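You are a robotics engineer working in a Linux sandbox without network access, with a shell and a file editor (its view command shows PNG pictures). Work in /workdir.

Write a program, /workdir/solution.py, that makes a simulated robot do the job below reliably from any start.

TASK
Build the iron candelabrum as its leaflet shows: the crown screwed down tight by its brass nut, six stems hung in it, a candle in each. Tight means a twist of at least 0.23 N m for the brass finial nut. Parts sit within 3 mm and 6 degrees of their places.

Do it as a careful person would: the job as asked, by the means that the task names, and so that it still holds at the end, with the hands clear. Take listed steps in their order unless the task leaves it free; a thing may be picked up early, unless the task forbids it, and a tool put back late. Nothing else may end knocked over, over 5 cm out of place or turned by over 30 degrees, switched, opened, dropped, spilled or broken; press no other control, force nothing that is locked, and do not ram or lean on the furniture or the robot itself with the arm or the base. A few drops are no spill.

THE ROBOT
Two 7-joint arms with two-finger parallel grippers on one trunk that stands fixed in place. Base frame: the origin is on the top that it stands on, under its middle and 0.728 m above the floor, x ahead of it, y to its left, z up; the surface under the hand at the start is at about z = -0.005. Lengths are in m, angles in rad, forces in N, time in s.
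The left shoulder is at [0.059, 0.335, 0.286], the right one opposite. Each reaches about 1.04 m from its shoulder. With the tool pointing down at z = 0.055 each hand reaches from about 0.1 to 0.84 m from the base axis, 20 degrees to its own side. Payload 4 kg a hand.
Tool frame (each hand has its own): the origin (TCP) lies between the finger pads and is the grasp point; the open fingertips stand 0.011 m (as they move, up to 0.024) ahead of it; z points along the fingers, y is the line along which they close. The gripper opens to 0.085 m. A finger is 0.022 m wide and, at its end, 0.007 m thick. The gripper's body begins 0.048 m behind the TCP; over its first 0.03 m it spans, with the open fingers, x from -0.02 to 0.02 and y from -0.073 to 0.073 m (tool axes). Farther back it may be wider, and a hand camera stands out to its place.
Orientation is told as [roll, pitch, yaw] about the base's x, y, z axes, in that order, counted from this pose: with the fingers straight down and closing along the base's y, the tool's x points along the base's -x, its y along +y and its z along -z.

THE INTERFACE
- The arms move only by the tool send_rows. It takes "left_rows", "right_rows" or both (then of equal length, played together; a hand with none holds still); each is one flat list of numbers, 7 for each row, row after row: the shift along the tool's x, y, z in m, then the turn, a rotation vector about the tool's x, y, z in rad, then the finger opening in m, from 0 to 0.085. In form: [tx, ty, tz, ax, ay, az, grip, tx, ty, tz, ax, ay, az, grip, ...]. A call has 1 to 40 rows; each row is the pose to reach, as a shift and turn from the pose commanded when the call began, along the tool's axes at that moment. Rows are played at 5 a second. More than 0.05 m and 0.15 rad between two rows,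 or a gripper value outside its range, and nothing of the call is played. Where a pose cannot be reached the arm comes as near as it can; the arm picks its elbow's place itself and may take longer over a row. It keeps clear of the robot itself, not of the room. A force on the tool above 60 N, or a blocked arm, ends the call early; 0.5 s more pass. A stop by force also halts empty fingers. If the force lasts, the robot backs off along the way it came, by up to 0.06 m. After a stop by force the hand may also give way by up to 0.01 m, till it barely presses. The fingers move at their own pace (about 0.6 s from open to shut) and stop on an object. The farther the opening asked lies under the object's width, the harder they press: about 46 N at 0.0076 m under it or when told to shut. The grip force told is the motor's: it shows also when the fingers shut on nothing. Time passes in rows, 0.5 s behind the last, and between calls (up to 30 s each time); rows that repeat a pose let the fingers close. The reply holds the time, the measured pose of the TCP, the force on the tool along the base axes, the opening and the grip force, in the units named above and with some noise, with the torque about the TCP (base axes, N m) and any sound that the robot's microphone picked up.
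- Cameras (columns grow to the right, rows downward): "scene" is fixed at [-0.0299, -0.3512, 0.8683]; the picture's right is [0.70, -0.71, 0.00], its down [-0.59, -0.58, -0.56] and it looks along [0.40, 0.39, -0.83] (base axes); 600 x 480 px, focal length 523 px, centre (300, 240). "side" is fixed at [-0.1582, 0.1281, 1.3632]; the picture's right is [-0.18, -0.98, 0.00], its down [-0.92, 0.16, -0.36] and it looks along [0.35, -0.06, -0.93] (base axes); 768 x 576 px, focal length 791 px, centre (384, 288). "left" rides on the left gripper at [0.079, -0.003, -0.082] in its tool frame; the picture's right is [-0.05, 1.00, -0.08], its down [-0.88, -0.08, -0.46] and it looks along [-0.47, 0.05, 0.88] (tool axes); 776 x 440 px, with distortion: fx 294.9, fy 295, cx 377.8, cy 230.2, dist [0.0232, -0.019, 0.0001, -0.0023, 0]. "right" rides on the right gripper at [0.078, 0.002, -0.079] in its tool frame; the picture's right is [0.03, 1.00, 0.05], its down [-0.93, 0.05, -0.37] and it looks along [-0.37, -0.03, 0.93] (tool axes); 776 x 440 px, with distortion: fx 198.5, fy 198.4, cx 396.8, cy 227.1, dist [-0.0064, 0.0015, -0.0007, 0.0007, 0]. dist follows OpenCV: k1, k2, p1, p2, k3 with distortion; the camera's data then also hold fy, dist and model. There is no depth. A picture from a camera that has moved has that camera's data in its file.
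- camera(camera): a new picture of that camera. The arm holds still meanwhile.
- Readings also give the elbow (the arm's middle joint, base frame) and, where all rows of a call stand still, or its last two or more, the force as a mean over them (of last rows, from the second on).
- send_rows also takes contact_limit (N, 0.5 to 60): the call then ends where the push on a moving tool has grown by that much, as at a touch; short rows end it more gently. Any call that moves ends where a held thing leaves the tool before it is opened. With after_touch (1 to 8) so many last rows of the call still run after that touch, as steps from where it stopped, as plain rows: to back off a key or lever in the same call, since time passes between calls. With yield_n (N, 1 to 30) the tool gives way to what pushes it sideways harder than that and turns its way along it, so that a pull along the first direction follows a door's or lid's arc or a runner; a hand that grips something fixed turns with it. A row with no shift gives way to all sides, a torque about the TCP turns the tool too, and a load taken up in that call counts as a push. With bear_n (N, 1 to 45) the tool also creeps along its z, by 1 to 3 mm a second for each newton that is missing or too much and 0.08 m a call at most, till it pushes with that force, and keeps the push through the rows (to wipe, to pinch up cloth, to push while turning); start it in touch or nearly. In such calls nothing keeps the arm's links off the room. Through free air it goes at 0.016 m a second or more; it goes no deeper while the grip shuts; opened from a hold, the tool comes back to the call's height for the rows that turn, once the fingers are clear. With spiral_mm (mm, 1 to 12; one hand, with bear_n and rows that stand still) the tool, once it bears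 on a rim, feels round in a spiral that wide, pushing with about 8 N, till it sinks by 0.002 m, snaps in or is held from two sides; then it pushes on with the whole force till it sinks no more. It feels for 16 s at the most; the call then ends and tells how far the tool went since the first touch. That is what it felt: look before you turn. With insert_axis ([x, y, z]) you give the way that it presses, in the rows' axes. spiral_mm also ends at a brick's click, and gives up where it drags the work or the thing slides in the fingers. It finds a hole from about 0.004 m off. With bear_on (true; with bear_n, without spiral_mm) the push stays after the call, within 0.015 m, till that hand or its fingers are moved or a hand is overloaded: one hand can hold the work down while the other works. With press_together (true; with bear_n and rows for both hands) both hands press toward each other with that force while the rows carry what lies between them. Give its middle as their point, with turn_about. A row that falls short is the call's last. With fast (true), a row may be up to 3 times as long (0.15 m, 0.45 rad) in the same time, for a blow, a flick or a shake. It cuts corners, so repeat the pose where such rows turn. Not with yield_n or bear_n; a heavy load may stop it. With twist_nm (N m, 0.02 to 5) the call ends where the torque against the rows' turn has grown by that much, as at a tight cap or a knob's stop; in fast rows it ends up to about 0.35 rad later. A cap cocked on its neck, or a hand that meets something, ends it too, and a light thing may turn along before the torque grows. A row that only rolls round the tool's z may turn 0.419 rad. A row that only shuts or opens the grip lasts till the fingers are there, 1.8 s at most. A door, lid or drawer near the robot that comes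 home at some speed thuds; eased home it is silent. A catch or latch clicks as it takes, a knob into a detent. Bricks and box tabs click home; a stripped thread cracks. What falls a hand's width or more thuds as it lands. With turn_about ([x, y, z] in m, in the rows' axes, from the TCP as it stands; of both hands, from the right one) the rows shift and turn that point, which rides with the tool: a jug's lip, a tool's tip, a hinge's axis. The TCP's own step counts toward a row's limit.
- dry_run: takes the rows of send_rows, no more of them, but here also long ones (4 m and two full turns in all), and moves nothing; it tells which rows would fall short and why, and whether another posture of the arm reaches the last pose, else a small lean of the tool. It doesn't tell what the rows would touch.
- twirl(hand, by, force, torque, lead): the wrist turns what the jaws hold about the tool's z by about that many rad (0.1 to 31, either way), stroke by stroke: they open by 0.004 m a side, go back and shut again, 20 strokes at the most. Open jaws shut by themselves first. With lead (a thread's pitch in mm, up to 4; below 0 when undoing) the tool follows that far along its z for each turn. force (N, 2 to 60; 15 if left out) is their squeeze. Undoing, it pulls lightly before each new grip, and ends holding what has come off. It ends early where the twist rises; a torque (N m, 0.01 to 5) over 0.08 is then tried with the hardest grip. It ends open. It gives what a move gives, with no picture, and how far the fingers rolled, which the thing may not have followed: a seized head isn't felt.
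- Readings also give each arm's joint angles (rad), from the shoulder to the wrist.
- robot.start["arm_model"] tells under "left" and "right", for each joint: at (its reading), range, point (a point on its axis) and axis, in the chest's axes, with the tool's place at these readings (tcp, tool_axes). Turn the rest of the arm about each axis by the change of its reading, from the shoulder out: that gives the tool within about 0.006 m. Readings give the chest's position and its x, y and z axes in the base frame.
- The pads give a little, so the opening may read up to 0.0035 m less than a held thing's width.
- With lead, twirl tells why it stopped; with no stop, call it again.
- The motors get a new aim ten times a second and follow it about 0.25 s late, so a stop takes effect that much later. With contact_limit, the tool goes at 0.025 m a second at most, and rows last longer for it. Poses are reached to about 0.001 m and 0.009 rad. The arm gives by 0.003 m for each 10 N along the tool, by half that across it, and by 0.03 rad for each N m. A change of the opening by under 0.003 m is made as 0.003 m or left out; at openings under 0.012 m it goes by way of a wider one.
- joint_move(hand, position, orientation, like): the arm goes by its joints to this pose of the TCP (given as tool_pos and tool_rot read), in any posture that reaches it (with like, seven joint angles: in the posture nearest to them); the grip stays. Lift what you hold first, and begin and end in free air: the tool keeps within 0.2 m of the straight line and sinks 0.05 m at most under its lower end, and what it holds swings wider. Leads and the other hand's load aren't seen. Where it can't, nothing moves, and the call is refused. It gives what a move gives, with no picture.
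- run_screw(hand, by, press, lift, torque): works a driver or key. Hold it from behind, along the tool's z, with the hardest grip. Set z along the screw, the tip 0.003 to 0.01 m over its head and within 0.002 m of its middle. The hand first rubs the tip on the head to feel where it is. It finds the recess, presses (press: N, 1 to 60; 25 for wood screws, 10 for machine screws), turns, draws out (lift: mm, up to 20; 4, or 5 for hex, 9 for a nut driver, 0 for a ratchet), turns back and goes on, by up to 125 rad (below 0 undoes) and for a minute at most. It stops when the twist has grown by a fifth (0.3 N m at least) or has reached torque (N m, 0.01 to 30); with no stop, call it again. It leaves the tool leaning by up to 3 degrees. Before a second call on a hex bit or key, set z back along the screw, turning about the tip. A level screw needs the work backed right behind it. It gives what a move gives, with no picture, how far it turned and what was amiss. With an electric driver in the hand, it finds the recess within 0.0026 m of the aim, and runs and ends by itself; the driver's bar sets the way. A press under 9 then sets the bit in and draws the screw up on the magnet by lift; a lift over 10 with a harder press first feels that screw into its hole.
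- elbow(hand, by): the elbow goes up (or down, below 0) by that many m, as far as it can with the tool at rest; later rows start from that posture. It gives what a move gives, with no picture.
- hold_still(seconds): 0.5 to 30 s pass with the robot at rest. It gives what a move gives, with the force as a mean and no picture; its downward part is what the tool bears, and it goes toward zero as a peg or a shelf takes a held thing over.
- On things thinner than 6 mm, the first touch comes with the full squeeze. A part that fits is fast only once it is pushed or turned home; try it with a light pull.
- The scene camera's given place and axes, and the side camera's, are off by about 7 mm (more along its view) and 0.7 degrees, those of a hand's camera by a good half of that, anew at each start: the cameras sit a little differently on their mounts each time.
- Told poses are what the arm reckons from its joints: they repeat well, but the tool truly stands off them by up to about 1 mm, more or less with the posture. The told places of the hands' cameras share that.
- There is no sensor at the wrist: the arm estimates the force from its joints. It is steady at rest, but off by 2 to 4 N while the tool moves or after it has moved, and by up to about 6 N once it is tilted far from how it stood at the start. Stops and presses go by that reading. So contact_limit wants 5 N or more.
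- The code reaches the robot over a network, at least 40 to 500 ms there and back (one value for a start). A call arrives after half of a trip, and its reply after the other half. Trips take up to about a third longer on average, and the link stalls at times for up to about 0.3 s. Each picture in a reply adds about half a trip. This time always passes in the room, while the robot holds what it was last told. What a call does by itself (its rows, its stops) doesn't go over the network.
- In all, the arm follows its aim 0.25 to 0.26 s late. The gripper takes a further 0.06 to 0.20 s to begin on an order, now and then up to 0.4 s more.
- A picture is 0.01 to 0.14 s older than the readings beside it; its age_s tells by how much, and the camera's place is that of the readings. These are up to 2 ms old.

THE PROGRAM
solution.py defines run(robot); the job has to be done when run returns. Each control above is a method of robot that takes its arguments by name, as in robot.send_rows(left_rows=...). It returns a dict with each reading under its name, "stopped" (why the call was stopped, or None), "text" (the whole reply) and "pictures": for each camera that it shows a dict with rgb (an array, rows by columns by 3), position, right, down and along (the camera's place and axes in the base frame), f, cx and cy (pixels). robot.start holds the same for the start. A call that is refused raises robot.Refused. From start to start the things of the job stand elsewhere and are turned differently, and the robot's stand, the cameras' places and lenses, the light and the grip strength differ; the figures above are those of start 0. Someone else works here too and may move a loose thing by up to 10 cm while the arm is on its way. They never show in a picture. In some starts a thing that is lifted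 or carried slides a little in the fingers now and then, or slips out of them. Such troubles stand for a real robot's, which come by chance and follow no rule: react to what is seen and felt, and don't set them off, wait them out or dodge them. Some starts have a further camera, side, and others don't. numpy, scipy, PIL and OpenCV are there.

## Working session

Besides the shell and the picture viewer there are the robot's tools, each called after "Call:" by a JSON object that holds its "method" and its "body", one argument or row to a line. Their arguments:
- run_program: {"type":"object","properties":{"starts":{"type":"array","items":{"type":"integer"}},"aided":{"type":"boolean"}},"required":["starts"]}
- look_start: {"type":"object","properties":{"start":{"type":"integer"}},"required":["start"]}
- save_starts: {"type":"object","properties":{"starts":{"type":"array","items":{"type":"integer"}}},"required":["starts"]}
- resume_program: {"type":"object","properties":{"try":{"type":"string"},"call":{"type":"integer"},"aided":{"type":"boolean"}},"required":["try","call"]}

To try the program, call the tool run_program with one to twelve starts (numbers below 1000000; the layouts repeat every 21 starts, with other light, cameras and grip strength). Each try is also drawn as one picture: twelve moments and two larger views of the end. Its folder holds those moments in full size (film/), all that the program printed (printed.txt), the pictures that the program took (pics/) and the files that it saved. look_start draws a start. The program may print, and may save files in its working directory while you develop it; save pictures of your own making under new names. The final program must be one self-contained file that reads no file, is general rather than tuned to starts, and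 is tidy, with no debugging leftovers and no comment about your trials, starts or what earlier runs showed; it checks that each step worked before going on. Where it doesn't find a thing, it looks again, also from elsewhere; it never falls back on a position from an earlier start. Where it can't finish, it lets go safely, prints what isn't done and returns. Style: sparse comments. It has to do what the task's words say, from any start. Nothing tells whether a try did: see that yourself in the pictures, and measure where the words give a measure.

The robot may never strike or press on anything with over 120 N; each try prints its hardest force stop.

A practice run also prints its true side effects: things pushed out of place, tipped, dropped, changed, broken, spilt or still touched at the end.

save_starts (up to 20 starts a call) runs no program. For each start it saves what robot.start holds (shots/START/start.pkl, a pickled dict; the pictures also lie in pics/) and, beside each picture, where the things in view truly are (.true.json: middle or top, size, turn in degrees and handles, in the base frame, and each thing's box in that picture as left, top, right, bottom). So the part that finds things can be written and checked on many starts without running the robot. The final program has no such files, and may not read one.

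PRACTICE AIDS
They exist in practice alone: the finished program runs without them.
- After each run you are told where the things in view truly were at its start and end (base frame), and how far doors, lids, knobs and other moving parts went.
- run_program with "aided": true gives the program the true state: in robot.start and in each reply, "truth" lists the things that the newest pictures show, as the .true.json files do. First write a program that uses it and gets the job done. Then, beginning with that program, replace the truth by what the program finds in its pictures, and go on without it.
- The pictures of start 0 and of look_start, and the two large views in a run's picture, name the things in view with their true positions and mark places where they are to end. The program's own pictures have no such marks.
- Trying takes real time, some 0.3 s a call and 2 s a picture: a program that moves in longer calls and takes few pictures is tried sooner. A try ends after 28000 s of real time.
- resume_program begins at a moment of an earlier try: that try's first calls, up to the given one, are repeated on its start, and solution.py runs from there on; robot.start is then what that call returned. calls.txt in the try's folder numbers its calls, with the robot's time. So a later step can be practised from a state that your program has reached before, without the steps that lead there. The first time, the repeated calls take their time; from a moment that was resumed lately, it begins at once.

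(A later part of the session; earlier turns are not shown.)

```bash
cd /workdir && ls && wc -l src/*.py && cat src/00_base.py src/10_kin.py src/15_hand.py
```

```text
dev
pics
runs
shots
solution.py
src
start0
v
  105 src/00_base.py
   78 src/10_kin.py
   86 src/15_hand.py
   86 src/20_view.py
  152 src/30_shape.py
   34 src/35_parts.py
  100 src/40_fit.py
   76 src/42_calib.py
   90 src/43_stereo.py
   75 src/45_find.py
   53 src/55_bench.py
  155 src/60_arm.py
   50 src/70_plan.py
  132 src/80_look.py
 1272 total
"""Builds the iron candelabrum: crown, brass nut, six stems, six candles."""
import copy
import functools
import itertools
from dataclasses import dataclass, field

import cv2
import numpy as np
from scipy import fft, ndimage, optimize, spatial
from scipy.spatial.transform import Rotation

EX, EY, EZ = np.eye(3)
TOOL_DOWN = np.diag([-1.0, 1.0, -1.0])
WIDE = 0.085


# ---------------------------------------------------------------- geometry

def norm(v):
    return np.linalg.norm(v, axis=-1)


def unit(v):
    v = np.asarray(v, float)
    return v / np.maximum(norm(v), 1e-12)[..., None]


def rot(vector):
    return cv2.Rodrigues(np.asarray(vector, float))[0]


def rotvec(R):
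    return Rotation.from_matrix(R).as_rotvec()


def pose(R=np.eye(3), p=(0, 0, 0)):
    T = np.eye(4)
    T[:3, :3], T[:3, 3] = R, p
    return T


def inverse(T):
    return pose(T[:3, :3].T, -T[:3, :3].T @ T[:3, 3])


def carry(T, points):
    return np.asarray(points) @ T[:3, :3].T + T[:3, 3]


def shifted(T, by):
    return pose(T[:3, :3], T[:3, 3] + by)


def turned(T, vector, about):
    R = rot(vector)
    return pose(R @ T[:3, :3], about + R @ (T[:3, 3] - about))


def between(A, B, share):
    turn = rotvec(A[:3, :3].T @ B[:3, :3])
    return pose(A[:3, :3] @ rot(turn * share), A[:3, 3] + share * (B[:3, 3] - A[:3, 3]))


def apart(A, B):
    return norm(A[:3, 3] - B[:3, 3]), norm(rotvec(A[:3, :3].T @ B[:3, :3]))


def heading(angle):
    return np.stack([np.cos(angle), np.sin(angle), np.zeros_like(angle)], -1)


def wrap(angle):
    return (angle + np.pi) % (2 * np.pi) - np.pi


def angle_of(a, b):
    return float(np.arccos(np.clip(unit(a) @ unit(b), -1, 1)))


def swing(a, b):
    """Rotation vector of the shortest turn that takes direction a to b."""
    normal = np.cross(a, b)
    if norm(normal) < 1e-9:
        normal = np.cross(a, EX if abs(a[0]) < 0.9 else EY)
    return unit(normal) * angle_of(a, b)


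def along_axis(axis, p):
    return pose(rot(swing(EZ, unit(axis))), p)


def tool_down(p, yaw):
    return pose(rot(EZ * yaw) @ TOOL_DOWN, p)


def from_readings(position, angles):
    return pose(Rotation.from_euler('xyz', angles).as_matrix() @ TOOL_DOWN, position)


def as_angles(T):
    R = T[:3, :3] @ TOOL_DOWN
    return [float(np.arctan2(R[2, 1], R[2, 2])), float(-np.arcsin(np.clip(R[2, 0], -1, 1))),
            float(np.arctan2(R[1, 0], R[0, 0]))]


# ---------------------------------------------------------------- arm kinematics

def turns_about(axis, angles):
    K = np.cross(np.eye(3), axis)
    angles = np.asarray(angles)[..., None, None]
    return np.eye(3) + np.sin(angles) * K + (1 - np.cos(angles)) * (K @ K)


class Chain:
    """One arm, from the model that the robot tells."""

    def __init__(self, model, chest):
        self.axes, self.points = [], []
        back = chest.copy()
        for axis, point, at in zip(unit(model['axis']), np.array(model['point']), model['at']):
            self.axes.append(back[:3, :3] @ axis)
            self.points.append(carry(back, point))
            back = back @ turned(np.eye(4), -at * axis, point)
        self.home = back @ pose(np.array(model['tool_axes']).T, model['tcp'])
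        self.low, self.high = np.array(model['range']).T
        self.signs = np.sign(np.sum(self.axes, axis=1))
        self.shoulder = np.array([*self.points[0][:2], self.points[1][2]])
        self.upper, self.fore, self.hand = np.diff([p[2] for p in self.points[1::2]] + [self.home[2, 3]])

    def forward(self, q):
        """Tool poses, joint places and joint axes for an array of postures."""
        q = np.asarray(q)
        R, p = np.broadcast_to(np.eye(3), q.shape[:-1] + (3, 3)), np.zeros(q.shape[:-1] + (3,))
        places, axes = [], []
        for j, (axis, point) in enumerate(zip(self.axes, self.points)):
            places.append(R @ point + p)
            axes.append(R @ axis)
            R = R @ turns_about(axis, q[..., j])
            p = places[-1] - R @ point
        T = np.zeros(q.shape[:-1] + (4, 4))
        T[..., :3, :3], T[..., :3, 3], T[..., 3, 3] = R, p, 1
        return T @ self.home, np.stack(places, -2), np.stack(axes, -2)

    def margin(self, q):
        return np.minimum(q - self.low, self.high - q)

    def postures(self, T, swivels=(0, -0.4, 0.4, -0.8, 0.8)):
        """Rough postures that put the tool at T, with the elbow swung by these angles from its top."""
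        reach = T[:3, 3] - self.hand * T[:3, 2] - self.shoulder
        span = norm(reach)
        bend = (span ** 2 - self.upper ** 2 - self.fore ** 2) / (2 * self.upper * self.fore)
        if abs(bend) >= 1:
            return np.zeros((0, 7))
        q4, out = np.arccos(bend), reach / span
        top = unit(EZ - out[2] * out)
        swivels = np.asarray(swivels, float)[:, None]
        side = np.cos(swivels) * top + np.sin(swivels) * np.cross(out, top)
        lift = np.arctan2(self.fore * np.sin(q4), self.upper + self.fore * bend)
        z, y = np.cos(lift) * out + np.sin(lift) * side, np.cross(side, out)
        upper = np.stack([np.cross(y, z), y, z], -1)
        wrist = np.swapaxes(upper @ rot(EY * q4), 1, 2) @ T[:3, :3] @ self.home[:3, :3].T

        def zyz(R, s):
            return np.stack([np.arctan2(s * R[:, 1, 2], s * R[:, 0, 2]), s * np.arccos(np.clip(R[:, 2, 2], -1, 1)),
                             np.arctan2(s * R[:, 2, 1], -s * R[:, 2, 0])], -1)

        q = self.signs * np.vstack([np.hstack([zyz(upper, a), np.full((len(z), 1), q4), zyz(wrist, b)])
                                    for a in (1, -1) for b in (1, -1)])
        return q[self.margin(q).min(axis=1) > 0]

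    def solve(self, T, q):
        """The posture next to q that puts the tool at T, or None."""
        for _ in range(12):
            now, places, axes = self.forward(q)
            error = np.r_[T[:3, 3] - now[:3, 3], 0.3 * cv2.Rodrigues(T[:3, :3] @ now[:3, :3].T)[0].ravel()]
            if norm(error) < 3e-4:
                return q
            J = np.hstack([np.cross(axes, now[:3, 3] - places), 0.3 * axes]).T
            step = J.T @ np.linalg.solve(J @ J.T + 1e-5 * np.eye(6), error)
            q = q + step * min(1, 0.4 / abs(step).max())
        return None


# ---------------------------------------------------------------- shape of the robot

def fingertip(opening):
    """How far the fingertips stand ahead of the TCP."""
    return np.sqrt(0.0575 ** 2 - (opening / 2 - 0.0057) ** 2) - 0.033


def knuckle(opening):
    drive = 0.8 * (1 - opening / WIDE) - 0.13
    return 0.0306 + 0.0318 * np.cos(drive), -0.0835 + 0.0318 * np.sin(drive)


def finger_blocks(opening):
    """The links of both fingers, each as the eight corners of a block in the tool frame."""
    w, tip, (ky, kz) = opening / 2, fingertip(opening), knuckle(opening)
    outlines = [
        (0.011, [(w, tip), (w + 0.0075, tip), (w, tip - 0.038), (w + 0.0075, tip - 0.038)]),
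        (0.008, [(w + 0.006, tip - 0.005), (w + 0.009, tip - 0.005), (w + 0.006, tip - 0.036), (w + 0.017, tip - 0.036)]),
        (0.014, [(w + 0.002, tip - 0.037), (w + 0.018, tip - 0.035), (w + 0.002, tip - 0.052), (w + 0.032, tip - 0.048)]),
        (0.0198, [(w + 0.001, tip - 0.038), (w + 0.014, tip - 0.041), (0.006, -0.074), (0.022, -0.081)]),
        (0.0198, [(w + 0.018, tip - 0.046), (w + 0.032, tip - 0.045), (ky - 0.008, kz), (ky + 0.008, kz)])]
    return [np.array([(sx * x, sy * y, z) for sx in (-1, 1) for y, z in corners])
            for x, corners in outlines for sy in (-1, 1)]


def block(low, high):
    return np.array([(x, y, z) for x in (low[0], high[0]) for z in (low[2], high[2]) for y in (low[1], high[1])])


def skin(corners, step):
    """Points on the faces of an eight-cornered block."""
    c = corners.reshape(2, 2, 2, 3)
    weights = []
    for k in range(3):
        t = np.linspace(0, 1, int(np.ceil(norm(np.diff(c, axis=k)).max() / step)) + 1)
        weights.append(np.stack([1 - t, t], 1))
    grid = np.einsum('ia,jb,kc,abcd->ijkd', *weights, c)
    outer = np.ones(grid.shape[:3], bool)
    outer[1:-1, 1:-1, 1:-1] = False
    return grid[outer]


PALM = block((-0.03, -0.04, -0.095), (0.03, 0.04, -0.064))


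def beads(a, b, radius):
    """Balls (x, y, z, radius) that fill a rod."""
    centres = np.linspace(a, b, int(np.ceil(norm(np.subtract(b, a)) / min(1.2 * radius, 0.03))) + 1)
    return np.c_[centres, np.full(len(centres), radius)]


def placed(T, balls):
    centres = balls[:, :3] @ np.swapaxes(T[..., :3, :3], -1, -2) + T[..., None, :3, 3]
    return np.concatenate([centres, np.broadcast_to(balls[:, 3:], centres.shape[:-1] + (1,))], -1)


@functools.lru_cache(64)
def hand_balls(opening):
    w, tip = opening / 2, fingertip(opening)
    half = [beads((x, w + 0.004, tip - 0.004), (x, w + 0.004, tip - 0.032), 0.004) for x in (-0.007, 0, 0.007)]
    half += [[(x, w + y, tip, 0) for x in (-0.011, 0.011) for y in (0, 0.007)],
             beads((0, w + 0.007, tip - 0.018), (0, w + 0.010, tip - 0.034), 0.007)]
    for x in (-0.01, 0.01):
        half += [beads((x, w + 0.010, tip - 0.044), (x, 0.014, -0.078), 0.0105),
                 beads((x, w + 0.022, tip - 0.050), (x, *knuckle(opening)), 0.0105)]
    half = np.vstack(half + [[(0, 0.016, -0.092, 0.03)]])
    return np.vstack([half, half * (1, -1, 1, 1), beads((0, 0, -0.12), (0, 0, -0.31), 0.047), CAMERA_BALLS])


CAMERA_BALLS = np.array([(0.083, 0, -0.096, 0.025), (0.055, 0, -0.11, 0.022),
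                         (0.058, 0.025, -0.158, 0.025), (0.058, -0.025, -0.158, 0.025)])
MAST_BALLS = np.vstack([beads((0, 0, 0), (0, 0, 0.08), 0.05), beads((0.055, 0, 0.105), (-0.09, 0, 0.115), 0.038),
                        beads((-0.02, 0, 0.15), (-0.166, 0, 0.736), 0.025), beads((-0.166, 0, 0.736), (-0.18, 0, 0.93), 0.05),
                        beads((-0.1, -0.07, 0.83), (-0.1, 0.07, 0.83), 0.065)])
BALL_SKIN = unit([v for v in itertools.product((-1, 0, 1), repeat=3) if any(v)])


def arm_balls(places):
    """Balls along the upper arm (the first eight) and the forearm, from the places of the joints."""
    shares = np.linspace(0.38, 1, 8)[:, None], np.linspace(0.125, 1, 8)[:, None]
    centres = np.concatenate([places[..., None, j, :] * (1 - s) + places[..., None, j + 2, :] * s
                              for j, s in zip((1, 3), shares)], -2)
    radii = np.array([0.05] * 5 + [0.065] * 4 + [0.05] * 7)[:, None]
    return np.concatenate([centres, np.broadcast_to(radii, centres.shape[:-1] + (1,))], -1)
```

```bash
cd /workdir && cat src/20_view.py src/30_shape.py src/35_parts.py
```

```text
# ---------------------------------------------------------------- pictures

class Mount:
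    """How a camera truly sits, as a correction of its told pose."""

    def __init__(self):
        self.fix = np.zeros(6)


class View:
    """A picture from a hand's camera; tool and opening tell how the hand stood, body where the rest of the robot was."""

    def __init__(self, picture, mount, tool=None, opening=WIDE, body=MAST_BALLS):
        self.rgb = np.ascontiguousarray(picture['rgb'], np.uint8)
        self.size = self.rgb.shape[1::-1]
        u, _, vt = np.linalg.svd(np.array([picture[k] for k in ('right', 'down', 'along')], float).T)
        self.told = pose(u @ vt, picture['position'])
        self.f = np.array([picture['f'], picture.get('fy', picture['f'])], float)
        self.centre = np.array([picture['cx'], picture['cy']], float) - 0.5
        self.dist = np.array(picture.get('dist', np.zeros(5)), float)
        self.mount, self.tool, self.opening, self.body = mount, tool, opening, body
        self.refresh()

    def refresh(self):
        self.T = self.told @ pose(rot(self.mount.fix[3:]), self.mount.fix[:3])
        self.eye, self.ahead = self.T[:3, 3], unit(self.T[:3, 2] - 0.2 * self.T[:3, 1])
        self._open = None

    def project(self, points):
        """Pixels of the points, far outside the picture for those that the lens cannot see."""
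        local = (np.asarray(points) - self.eye) @ self.T[:3, :3]
        depth = np.maximum(local[..., 2], 1e-4)
        x, y = local[..., 0] / depth, local[..., 1] / depth
        k1, k2, p1, p2, k3 = self.dist
        widest = 1.08 * norm((np.abs(self.centre - np.divide(self.size, 2)) + np.divide(self.size, 2)) / self.f) ** 2
        r2 = x * x + y * y
        near = r2 < widest
        r2 = np.minimum(r2, widest)
        gain = 1 + r2 * (k1 + r2 * (k2 + r2 * k3)) + 2 * (p1 * y + p2 * x) * near
        return np.clip(np.stack([x * gain + p2 * r2, y * gain + p1 * r2], -1) * self.f + self.centre, -9000, 9000)

    def local_rays(self, pixels):
        K = np.array([[self.f[0], 0, self.centre[0]], [0, self.f[1], self.centre[1]], [0, 0, 1]])
        flat = cv2.undistortPointsIter(np.asarray(pixels, float).reshape(-1, 1, 2), K, self.dist, None, None,
                                       (cv2.TERM_CRITERIA_COUNT, 25, 0)).reshape(-1, 2)
        return unit(np.c_[flat, np.ones(len(flat))])

    def rays(self, pixels):
        return self.local_rays(pixels) @ self.T[:3, :3].T

    @property
    def open(self):
        """Mask of the pixels that the robot does not cover."""
        if self._open is None:
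            mask = np.ones(self.size[::-1], np.uint8)
            own = [] if self.tool is None else [carry(self.tool, b) for b in finger_blocks(self.opening) + [PALM]]
            for points in own + [ball[:3] + 1.2 * ball[3] * BALL_SKIN for ball in self.body]:
                points = points[(points - self.eye) @ self.T[:3, 2] > 0.005]
                if len(points) > 2:
                    cv2.fillConvexPoly(mask, cv2.convexHull(self.project(points).astype(np.int32)), 0)
            self._open = cv2.erode(mask, np.ones((5, 5), np.uint8), borderValue=0)
        return self._open

    def smooth(self):
        return cv2.GaussianBlur(self.rgb.astype(np.float32), (0, 0), 0.7)

    def sees(self, pixels):
        return sample(self.open, pixels, cv2.INTER_NEAREST) > 0


def sample(image, pixels, method=cv2.INTER_LINEAR):
    flat = pixels.reshape(-1, 2).astype(np.float32)
    count = len(flat)
    flat = np.pad(flat, ((0, 512 - count % 512), (0, 0))).reshape(-1, 512, 2)
    values = cv2.remap(image, flat, None, method).reshape(-1, *image.shape[2:])[:count]
    return values.reshape(pixels.shape[:-1] + image.shape[2:])


def meet(a, u, b, v):
    """Distances along the rays a + s u and b + t v to where they pass closest."""
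    uv, gap = np.sum(u * v, -1), b - a
    ug, vg = np.sum(u * gap, -1), np.sum(v * gap, -1)
    det = np.maximum(1 - uv ** 2, 1e-9)
    return (ug - uv * vg) / det, (uv * ug - vg) / det


# ---------------------------------------------------------------- shapes of the parts

class Lathe:
    """A solid of revolution; its profile runs from the bottom outward, up and inward, as (radius, height) in mm."""

    def __init__(self, profile, at=(0, 0, 0)):
        self.profile, self.at = np.array(profile, float) / 1000, np.array(at, float)
        self.a, self.b = self.profile[:-1], self.profile[1:]
        self.run = unit(self.b - self.a)
        self.out = np.c_[self.run[:, 1], -self.run[:, 0]]
        low, high = self.profile[:, 1].min(), self.profile[:, 1].max()
        self.middle = self.at + EZ * (low + high) / 2
        self.bound = norm(self.profile - (0, (low + high) / 2)).max()
        self._stations = {}

    def stations(self, step):
        if step not in self._stations:
            ring = [(i, 2 * np.pi * (k + 0.37) / n) for i, (r, _) in enumerate(self.a) if r > 0
                    for n in [int(2 * np.pi * r / step) + 1] for k in range(n)]
            line = [(i, (k + 0.5) / n) for i, length in enumerate(norm(self.b - self.a)) if abs(self.out[i, 0]) > 0.05
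                    for n in [round(length / step)] for k in range(n)]
            (i, angle), (j, share) = np.reshape(ring, (-1, 2)).T, np.reshape(line, (-1, 2)).T
            i, j, radial = i.astype(int), j.astype(int), heading(angle)
            points, before, after = (radial * v[:, :1] + EZ * v[:, 1:] for v in (self.a[i], self.out[i - 1], self.out[i]))
            convex = np.sum(self.run[i - 1] * self.out[i], 1) > 0
            self._stations[step] = (points, np.cross(EZ, radial), before, after, convex, j,
                                    self.a[j] + share[:, None] * (self.b - self.a)[j])
        return self._stations[step]

    def edges(self, eye, step):
        """Points, tangents and outward directions (zero on a crease) of the edges seen from eye."""
        eye = eye - self.at
        points, tangents, before, after, convex, j, spot = self.stations(step)
        front = [np.sum(n * (eye - points), 1) > 0 for n in (before, after)]
        rim = (front[0] != front[1]) & convex
        keep = rim | (front[0] & front[1] & (np.sum(before * after, 1) < 0.8))
        out = self.out[j]
        cosine = (spot[:, 0] - out[:, 1] * (eye[2] - spot[:, 1]) / out[:, 0]) / max(np.hypot(eye[0], eye[1]), 1e-6)
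        on = np.tile(np.flatnonzero((abs(cosine) < 1) & (out[:, 0] > 0)), 2)
        radial = heading(np.arctan2(eye[1], eye[0]) + np.arccos(cosine[on]) * np.repeat([-1, 1], len(on) // 2))
        flank = [radial * v[:, :1] + EZ * v[:, 1:] for v in (spot[on], self.run[j[on]], out[on])]
        return (np.vstack([points[keep], flank[0]]) + self.at, np.vstack([tangents[keep], flank[1]]),
                np.vstack([(unit(before + after) * rim[:, None])[keep], flank[2]]))

    def hides(self, points, eye):
        hidden = np.zeros(len(points), bool)
        d, p = unit(eye - points), points - self.middle
        near = np.sum(p * p, 1) - np.minimum(np.sum(p * d, 1), 0) ** 2 < (self.bound + 1e-4) ** 2
        if not near.any():
            return hidden
        (px, py, pz), (dx, dy, dz) = (points[near] - self.at).T[:, :, None], d[near].T[:, :, None]
        nr, nz = self.out.T
        level, slope = np.sum(self.out * self.a, 1) - nz * pz, -nz * dz
        a = nr ** 2 * (dx * dx + dy * dy) - slope ** 2 + 1e-12
        b = nr ** 2 * (px * dx + py * dy) - level * slope
        gap = b * b - a * (nr ** 2 * (px * px + py * py) - level ** 2)
        t = (-b + np.sqrt(np.maximum(gap, 0)) * np.array([-1, 1])[:, None, None]) / a
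        r, z = np.hypot(px + t * dx, py + t * dy) - self.a[:, 0], pz + t * dz - self.a[:, 1]
        along = r * self.run[:, 0] + z * self.run[:, 1]
        hidden[near] = ((t > 0.001) & (abs(r * nr + z * nz) < 1e-6) & (along > 0)
                        & (along < norm(self.b - self.a))).any(axis=(0, 2))
        return hidden

    def surface(self, step):
        rings = np.vstack([np.linspace(a, b, int(norm(b - a) / step) + 1, endpoint=False) for a, b in zip(self.a, self.b)])
        return self.at + np.vstack([r * heading(np.linspace(0, 2 * np.pi, int(2 * np.pi * r / step) + 1, endpoint=False))
                                    + z * EZ for r, z in rings])


class Bar:
    """A box between two corners (mm), turned about z."""

    def __init__(self, low, high, yaw=0.0):
        self.low, self.high, self.R = np.array(low) / 1000, np.array(high) / 1000, rot(EZ * yaw)
        self._stations = {}

    def edges(self, eye, step):
        if step not in self._stations:
            rows, half, axes = [], (self.high - self.low) / 2, np.eye(3)
            for k, s, t in itertools.product(range(3), (-1, 1), (-1, 1)):
                m, n, count = s * axes[k - 1], t * axes[k - 2], round(2 * half[k] / step)
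                rows += [(self.low + half * (1 + m + n + axes[k] * ((2 * i + 1) / count - 1)), axes[k], m, n)
                         for i in range(count)]
            self._stations[step] = np.moveaxis(np.reshape(rows, (-1, 4, 3)) @ self.R.T, 1, 0)
        points, tangents, before, after = self._stations[step]
        front = [np.sum(n * (eye - points), 1) > 0 for n in (before, after)]
        keep = front[0] | front[1]
        return points[keep], tangents[keep], (unit(before + after) * (front[0] != front[1])[:, None])[keep]

    def hides(self, points, eye):
        p, d = points @ self.R, unit(eye - points) @ self.R + 1e-12
        a, b = (self.low - p) / d, (self.high - p) / d
        return np.maximum(np.minimum(a, b).max(axis=1), 0) + 0.0005 < np.maximum(a, b).min(axis=1)

    def surface(self, step):
        return skin(block(self.low, self.high), step) @ self.R.T


class Shape:
    def __init__(self, name, solids, step):
        self.name, self.solids, self.step = name, solids, step
        self.points = np.vstack([s.surface(0.004) for s in solids])

    def hides(self, points, eye):
        return np.any([s.hides(points, eye) for s in self.solids], axis=0)

    def edges(self, eye, step):
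        points, tangents, outward = (np.vstack(v) for v in zip(*(s.edges(eye, step) for s in self.solids)))
        keep = ~self.hides(points, eye)
        return points[keep], tangents[keep], outward[keep]


@dataclass(eq=False)
class Thing:
    shape: Shape
    T: np.ndarray
    size: float
    match: float = 0.0

    @property
    def axis(self):
        return self.T[:3, 2]

    def at(self, height):
        return self.T[:3, 3] + self.axis * height * self.size

    def moved(self, T):
        return Thing(self.shape, T, self.size, self.match)

    def local(self, points):
        return (points - self.T[:3, 3]) @ self.T[:3, :3] / self.size

    def points(self):
        return carry(self.T, self.shape.points * self.size)

    def hides(self, points, eye):
        return self.shape.hides(self.local(points), self.local(eye))

    def edges(self, view, others=(), thin=1):
        """Its edges in a view: places, unit normals in the picture (outward on the outline), outline flags."""
        points, tangents, outward = self.shape.edges(self.local(view.eye), self.shape.step * thin)
        points, R = carry(self.T, points * self.size), self.T[:3, :3]
        keep = np.ones(len(points), bool)
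        for other in others:
            keep &= ~other.hides(points, view.eye)
        points, tangents, outward = points[keep], tangents[keep] @ R.T, outward[keep] @ R.T
        here, on, off = view.project(np.stack([points, points + 1e-4 * tangents, points + 1e-4 * outward]))
        normals = unit(on - here)[:, ::-1] * (1, -1)
        normals[np.sum(normals * (off - here), 1) < 0] *= -1
        return points, normals, outward.any(axis=1)


def arc(radius, height, start, end, count):
    return [(radius * np.cos(a), height + radius * np.sin(a)) for a in np.radians(np.linspace(start, end, count))]


def tube(inner, outer, height, at=(0, 0, 0)):
    return Lathe([(inner, 0), (outer, 0), (outer, height), (inner, height), (inner, 0)], at)


# Nominal measures of the kit; one size factor, found in the pictures, scales them all.
COLLAR_TOP, STUD_TOP = 0.1204, 0.1458
HUB_TOP, EYE_TOP, RING_TOP, RING_RADIUS = 0.0113, 0.0154, 0.0268, 0.0740
NUT_TOP = 0.045
STEM_SEAT, CUP_FLOOR, CUP_TOP = 0.0776, 0.0897, 0.111
CANDLE_TOP, CANDLE_PITCH = 0.0915, 0.0483
RACK_TOP, STRIP_TOP, STRIP_FLOOR = 0.092, 0.0233, 0.0057
EYES = 0.1111 * heading(np.arange(6) * np.pi / 3)
RACK_HOLES = np.array([(0.0696 * i, 0.0348 * j, RACK_TOP) for i in (-1, 0, 1) for j in (-1, 1)])
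STRIP_HOLES = np.array([(CANDLE_PITCH * (i - 2.5), 0, STRIP_FLOOR) for i in range(6)])

FOOT = Shape('foot', [Lathe([(0, 0), (72.2, 0), (72.2, 10), (19.5, 24.5), (8.95, 36.4), *arc(14.5, 72.8, -51, 51, 6),
                             (8.95, 111.4), (17.3, 116.5), (17.3, 120.4), (3.7, 120.4), (3.7, 145.8), (0, 145.8)])], 0.003)
CROWN = Shape('crown', [tube(72.3, 76.5, 26.8), tube(4.26, 17.35, 11.3)] + [tube(6.37, 10.03, 15.4, at) for at in EYES]
              + [Bar((17, -2.25, 0), (101.5, 2.25, 6.4), k * np.pi / 3) for k in range(6)], 0.005)
NUT = Shape('nut', [Lathe([(0, 0), (11.4, 0), (11.4, 3.5), (15.4, 3.5), (15.4, 17.2), (5.6, 21.8), (8.9, 28.2),
                           (8.9, 31.2), (1, 45), (0, 45)])], 0.002)
STEM = Shape('stem', [Lathe([(0, 0), *arc(4.9, 4.9, -60, 50, 4), (5.75, 60.2), (5.75, 77.6), (9.9, 77.6), (9.9, 82.3),
                             (25.9, 87.7), (25.9, 89.9), (12.65, 89.7), (12.65, 111), (10.03, 111), (10.03, 89.7),
                             (0, 89.7)])], 0.0025)
CANDLE = Shape('candle', [Lathe([(0, 0), (9.65, 0), (9.65, 83), (1.2, 91.5), (0, 91.5)])], 0.002)
RACK = Shape('rack', [Bar((-106.2, -59.8, 79), (106.2, 59.8, 92)), Bar((-106.2, -59.8, 0), (-93.1, 59.8, 79.6)),
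                      Bar((93.1, -59.8, 0), (106.2, 59.8, 79.6))], 0.008)
STRIP = Shape('strip', [Bar((-144.9, -21.2, 0), (144.9, 21.2, 23.3))], 0.008)
```

```bash
cd /workdir && cat src/40_fit.py src/45_find.py src/55_bench.py
```

```text
# ---------------------------------------------------------------- fitting a shape to pictures

SCATTER = np.random.default_rng(0).normal(size=(900, 7)) * np.linspace(0, 1, 900)[:, None] ** 0.25


def slack(shift, lift=None, lean=0.0, spin=0.0, size=0.0):
    """How far a thing may be from a guess: three shifts, three turns and its size."""
    return np.array([shift, shift, shift if lift is None else lift, lean, lean, spin, size])


class Evidence:
    """The edge strength across each expected edge of a thing, and how a change of pose moves these edges."""
    BINS = 20

    def __init__(self, thing, views, others, pivot, frame, spread, thin=1):
        self.rows = []
        for number, view in enumerate(views):
            if not view.sees(view.project(thing.points()[::len(thing.shape.points) // 12])).any():
                continue
            points, normals, outline = thing.edges(view, others, thin)
            pixels = view.project(points + np.vstack([np.zeros(3), 1e-4 * np.eye(3)])[:, None])
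            seen = view.sees(pixels[0])
            if seen.sum() < 6:
                continue
            points, normals, outline, pixels = points[seen], normals[seen], outline[seen], pixels[:, seen]
            gain = np.sum((pixels[1:] - pixels[0]) * normals, -1).T / 1e-4
            J = np.c_[gain @ frame, np.cross(points - pivot, gain) @ frame, np.sum(gain * (points - thing.T[:3, 3]), 1)]
            pitch = np.clip(2.5 * norm(J * spread) / self.BINS, 0.35, 1.6)
            across = (pitch[:, None] * np.arange(-self.BINS - 1, self.BINS + 2))[..., None] * normals[:, None]
            lanes = np.array([-1.2, 0, 1.2])[:, None, None, None] * (normals[:, None, ::-1] * (1, -1))
            spots = pixels[0][:, None] + across
            tones = sample(view.smooth(), spots + lanes)
            middle = tones.mean(axis=0)
            slope = (middle[:, 2:] - middle[:, :-2]) / (2 * pitch[:, None, None]).astype(np.float32)
            power = np.mean(slope ** 2, -1) * view.sees(spots[:, 1:-1])
            askew = np.mean((tones[2] - tones[0])[:, 1:-1] ** 2, -1) / 2.4 ** 2
            strength = power / (power + 6 * askew + (0.025 * middle[:, 1:-1].mean(axis=-1) + 1.0) ** 2)
            self.rows.append((J, pitch, np.sqrt(power), strength, slope.mean(axis=-1), outline, np.full(len(J), number)))
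        if self.rows:
            self.J, self.pitch, steep, strength, self.rise, self.outline, self.view = map(np.concatenate, zip(*self.rows))
            before, here, after = steep[:, :-2], steep[:, 1:-1], steep[:, 2:]
            self.peaks = strength[:, 1:-1] * ((here >= before) & (here > after))
            self.peaks *= np.minimum(1, 2 * here / (ndimage.maximum_filter1d(here, 15, axis=1) + 1e-6))
            self.offsets = self.pitch[:, None] * (np.arange(1 - self.BINS, self.BINS)
                                                  + np.clip(0.5 * (after - before) / (2 * here - before - after + 1e-6), -0.5, 0.5))

    def scores(self, changes, blur):
        soft = ndimage.grey_dilation(self.peaks, structure=-(np.arange(-4, 5)[None] / (2.0 * blur)) ** 2, mode='constant')
        soft[:, [0, -1]] = soft.mean(axis=1, keepdims=True)
        bins = (changes @ (self.J / self.pitch[:, None]).T + self.BINS - 0.5).clip(0, 2 * self.BINS - 2).astype(int)
        return soft[np.arange(len(soft)), bins].mean(axis=1)

    def nearest(self, change, width):
        miss = self.offsets - (self.J @ change)[:, None]
        weight = self.peaks * np.exp(-0.5 * (miss / width) ** 2)
        best = np.arange(len(miss)), weight.argmax(axis=1)
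        return self.offsets[best], weight[best]


def fit(guess, views, free, others=(), frame=np.eye(3), pivot=None, searches=2, thin=1):
    """The thing as the views show it near a guess; its match tells what share of its edges were found."""
    pivot = guess.points().mean(axis=0) if pivot is None else pivot
    others = [o for o in others if o is not guess and norm(o.T[:3, 3] - pivot) < 0.25]
    total = np.zeros(7)

    def changed():
        return Thing(guess.shape, shifted(turned(guess.T, frame @ total[3:6], pivot), frame @ total[:3]),
                     guess.size * (1 + total[6]))

    for stage in range(searches + 2):
        searching = stage < searches
        spread = free * 0.4 ** stage * searching
        seen = Evidence(changed(), views, others, pivot + frame @ total[:3], frame, spread, thin * (2 if searching else 1))
        if not seen.rows:
            return Thing(guess.shape, guess.T, guess.size)
        change = np.zeros(7)
        if searching:
            for share, blur in ((1, 1.8), (0.45, 1.2), (0.2, 0.9)):
                trials = change + SCATTER * spread * share
                doubt = 0.004 * np.sum(((total + trials) / (free + 1e-9)) ** 2, 1)
                change = trials[np.argmax(seen.scores(trials, blur) - doubt)]
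        else:
            for width in (1.3, 1.0, 0.8, 0.7):
                offsets, weight = seen.nearest(change, width)
                A = seen.J * free
                change = free * np.linalg.solve((A.T * weight) @ A + 2 * np.eye(7),
                                                (A.T * weight) @ offsets - 2 * total / (free + 1e-9))
        total += change
    thing = changed()
    weight, worth = seen.nearest(change, 0.9)[1], np.where(seen.outline, 1, 0.3)
    thing.match = float(weight @ worth / (worth.sum() + 12 / thin))
    return thing


def fit_held(guess, views, tool, others=(), loose=1.0):
    """Between the flat pads a thing can slide and swing, but hardly move across them."""
    free = np.array([0.003 * loose, 0.0004, 0.003 * loose, 0.012, 0.06 * loose, 0.012, 0])
    return fit(guess, views, free, others, tool[:3, :3], carry(tool, EZ * 0.012))


# ---------------------------------------------------------------- finding the big things

class Grid:
    def __init__(self, low, high, step):
        self.low, self.step = np.array(low, float), step
        self.points = np.stack(np.meshgrid(*(np.arange(a, b + step / 2, step) for a, b in zip(low, high)), indexing='ij'), -1)

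    def index(self, points):
        return np.moveaxis((points - self.low) / self.step, -1, 0)


def peaks(score, spacing, count):
    top = np.argwhere((score == ndimage.maximum_filter(score, spacing)) & (score > 0))
    return [tuple(at) for at in top[np.argsort(-score[tuple(top.T)])[:count]]]


def level_edges(views, grid):
    """The edges on which the views agree at the level of a flat grid, as complex numbers with twice their angle."""
    total, count = 0, 2
    for view in views:
        pixels = view.project(grid.points[:, :, 0])
        tones = sample(view.smooth(), pixels)
        seen = cv2.erode(view.sees(pixels).astype(np.uint8), None)
        slope = (cv2.Sobel(tones, -1, 0, 1) + 1j * cv2.Sobel(tones, -1, 1, 0)) / (8 * tones.mean(axis=2, keepdims=True) + 80)
        total, count = total + seen * (slope ** 2).mean(axis=2) / ((abs(slope) ** 2).mean(axis=2) + 0.06 ** 2), count + seen
    return total / count


def circle(radius):
    normals = np.exp(2j * np.pi * np.arange(120) / 120)
    return radius * normals, normals


def rectangle(bar):
    x, y = bar.high[:2]
    sides = [(a * n + 1j * n * t, n) for a, b, n in ((x, y, 1), (y, x, 1j), (x, y, -1), (y, x, -1j)) for t in np.arange(-b, b, 0.004)]
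    return np.array(sides).T


# The outline by which each is found, its height, and the turns to try.
OUTLINES = {FOOT: (circle(0.0722), 0.008, [0]), CROWN: (circle(RING_RADIUS), 0.022, [0]),
            RACK: (rectangle(RACK.solids[0]), RACK_TOP, np.radians(np.arange(0, 180, 3))),
            STRIP: (rectangle(STRIP.solids[0]), STRIP_TOP, np.radians(np.arange(0, 180, 3)))}


def best_views(thing, views, count=5):
    points = thing.points()[::len(thing.shape.points) // 40]
    worth = [view.sees(view.project(points)).mean() * view.f[0] ** 0.5 / norm(points[0] - view.eye) for view in views]
    return [views[k] for k in np.argsort(worth)[-count:]]


def find_big(shape, views, low, high, table, sizes):
    (outline, normals), height, yaws = OUTLINES[shape]
    level = table + height * np.mean(sizes)
    grid = Grid((*low[:2], level), (*high[:2], level), 0.003)
    spectrum = fft.fft2(ndimage.gaussian_filter(level_edges(views, grid), 0.8).astype(np.complex64))
    best, choice = np.zeros(spectrum.shape), np.zeros(spectrum.shape + (2,))
    for size, yaw in itertools.product(sizes, yaws):
        spots, template = outline * size * np.exp(1j * yaw) / grid.step, np.zeros_like(spectrum)
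        np.add.at(template, (spots.real.round().astype(int), spots.imag.round().astype(int)), (normals * np.exp(1j * yaw)) ** 2)
        score = fft.ifft2(spectrum * fft.fft2(template).conj()).real
        choice[score > best], best = (size, yaw), np.maximum(score, best)
    found = []
    for at in peaks(best, 9, 6):
        size, yaw = choice[at]
        for spin in np.radians([0, 20, 40] if shape is CROWN else [0]):
            guess = Thing(shape, pose(rot(EZ * (yaw + spin)), (*grid.points[at][0, :2], table)), size)
            free = slack(0.003, 0.0007, 0, 0.1 if shape is CROWN else 0.02, 0.015 * (len(sizes) > 1))
            found.append(fit(guess, best_views(guess, views), free, thin=2))
        if max(thing.match for thing in found) > SURE:
            break
    return max(found, key=lambda thing: thing.match, default=None)


SURE = 0.5
# ---------------------------------------------------------------- what is known of the workplace

AREA = (-0.15, -0.9), (0.85, 0.8)
TALLEST = 0.35


class Bench:
    def __init__(self):
        self.table, self.wall, self.size = 0.0, None, 1.0
        self.things = []
        self.depths = []
        self.surface = self.clutter = np.zeros((0, 3))
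        self.cells = Grid(*AREA, 0.02)
        self.unseen = np.full(self.cells.points.shape[:2], TALLEST)

    def all(self, shape):
        return [thing for thing in self.things if thing.shape is shape]

    def the(self, shape):
        return next(iter(self.all(shape)), None)

    def chart(self, depths):
        """Notes the surfaces, and up to which height each cell of the top may hide something."""
        self.depths += depths
        self.surface = surfaces(self.depths)
        self.wall = wall_plane(self.surface) or self.wall
        space = Grid((*AREA[0], 0.03), (*AREA[1], TALLEST), 0.02).points
        agree, deny, _ = poll(self.depths, space.reshape(-1, 3))
        clear = ((deny >= 2) & (deny > agree)).reshape(space.shape[:3])
        self.unseen = ndimage.median_filter(np.where(clear, space[..., 2], TALLEST).min(axis=2), 3)
        self.sift()

    def sift(self):
        """Keeps as clutter the surfaces that the table, the wall and the known things do not explain."""
        points = self.surface[self.surface[:, 2] > self.table + 0.018]
        if self.wall:
            points = points[points @ self.wall[0] < self.wall[1] - 0.025]
        away = np.ones(len(points))
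        if self.things:
            away = spatial.cKDTree(np.vstack([t.points() for t in self.things])).query(points, distance_upper_bound=0.1)[0]
        points, away = points[away > 0.014], away[away > 0.014]
        cells = tuple(((points - points.min(axis=0, initial=0)) / 0.01).astype(int).T)
        filled = np.zeros([c.max(initial=0) + 1 for c in cells], bool)
        filled[cells] = True
        labels = ndimage.label(filled, np.ones((3, 3, 3)))[0][cells]
        self.clutter = points[np.bincount(labels, away > 0.04)[labels] >= 12]

    def strangeness(self, balls):
        """How deep each set of balls dips into space that was never seen."""
        heights = ndimage.map_coordinates(self.unseen, self.cells.index(balls[..., :2]), order=1, cval=TALLEST)
        return 100 * np.sum(np.clip(heights - 0.03 - balls[..., 2] + balls[..., 3], 0, 0.1) * (balls[..., 3] + 0.002), -1)
```

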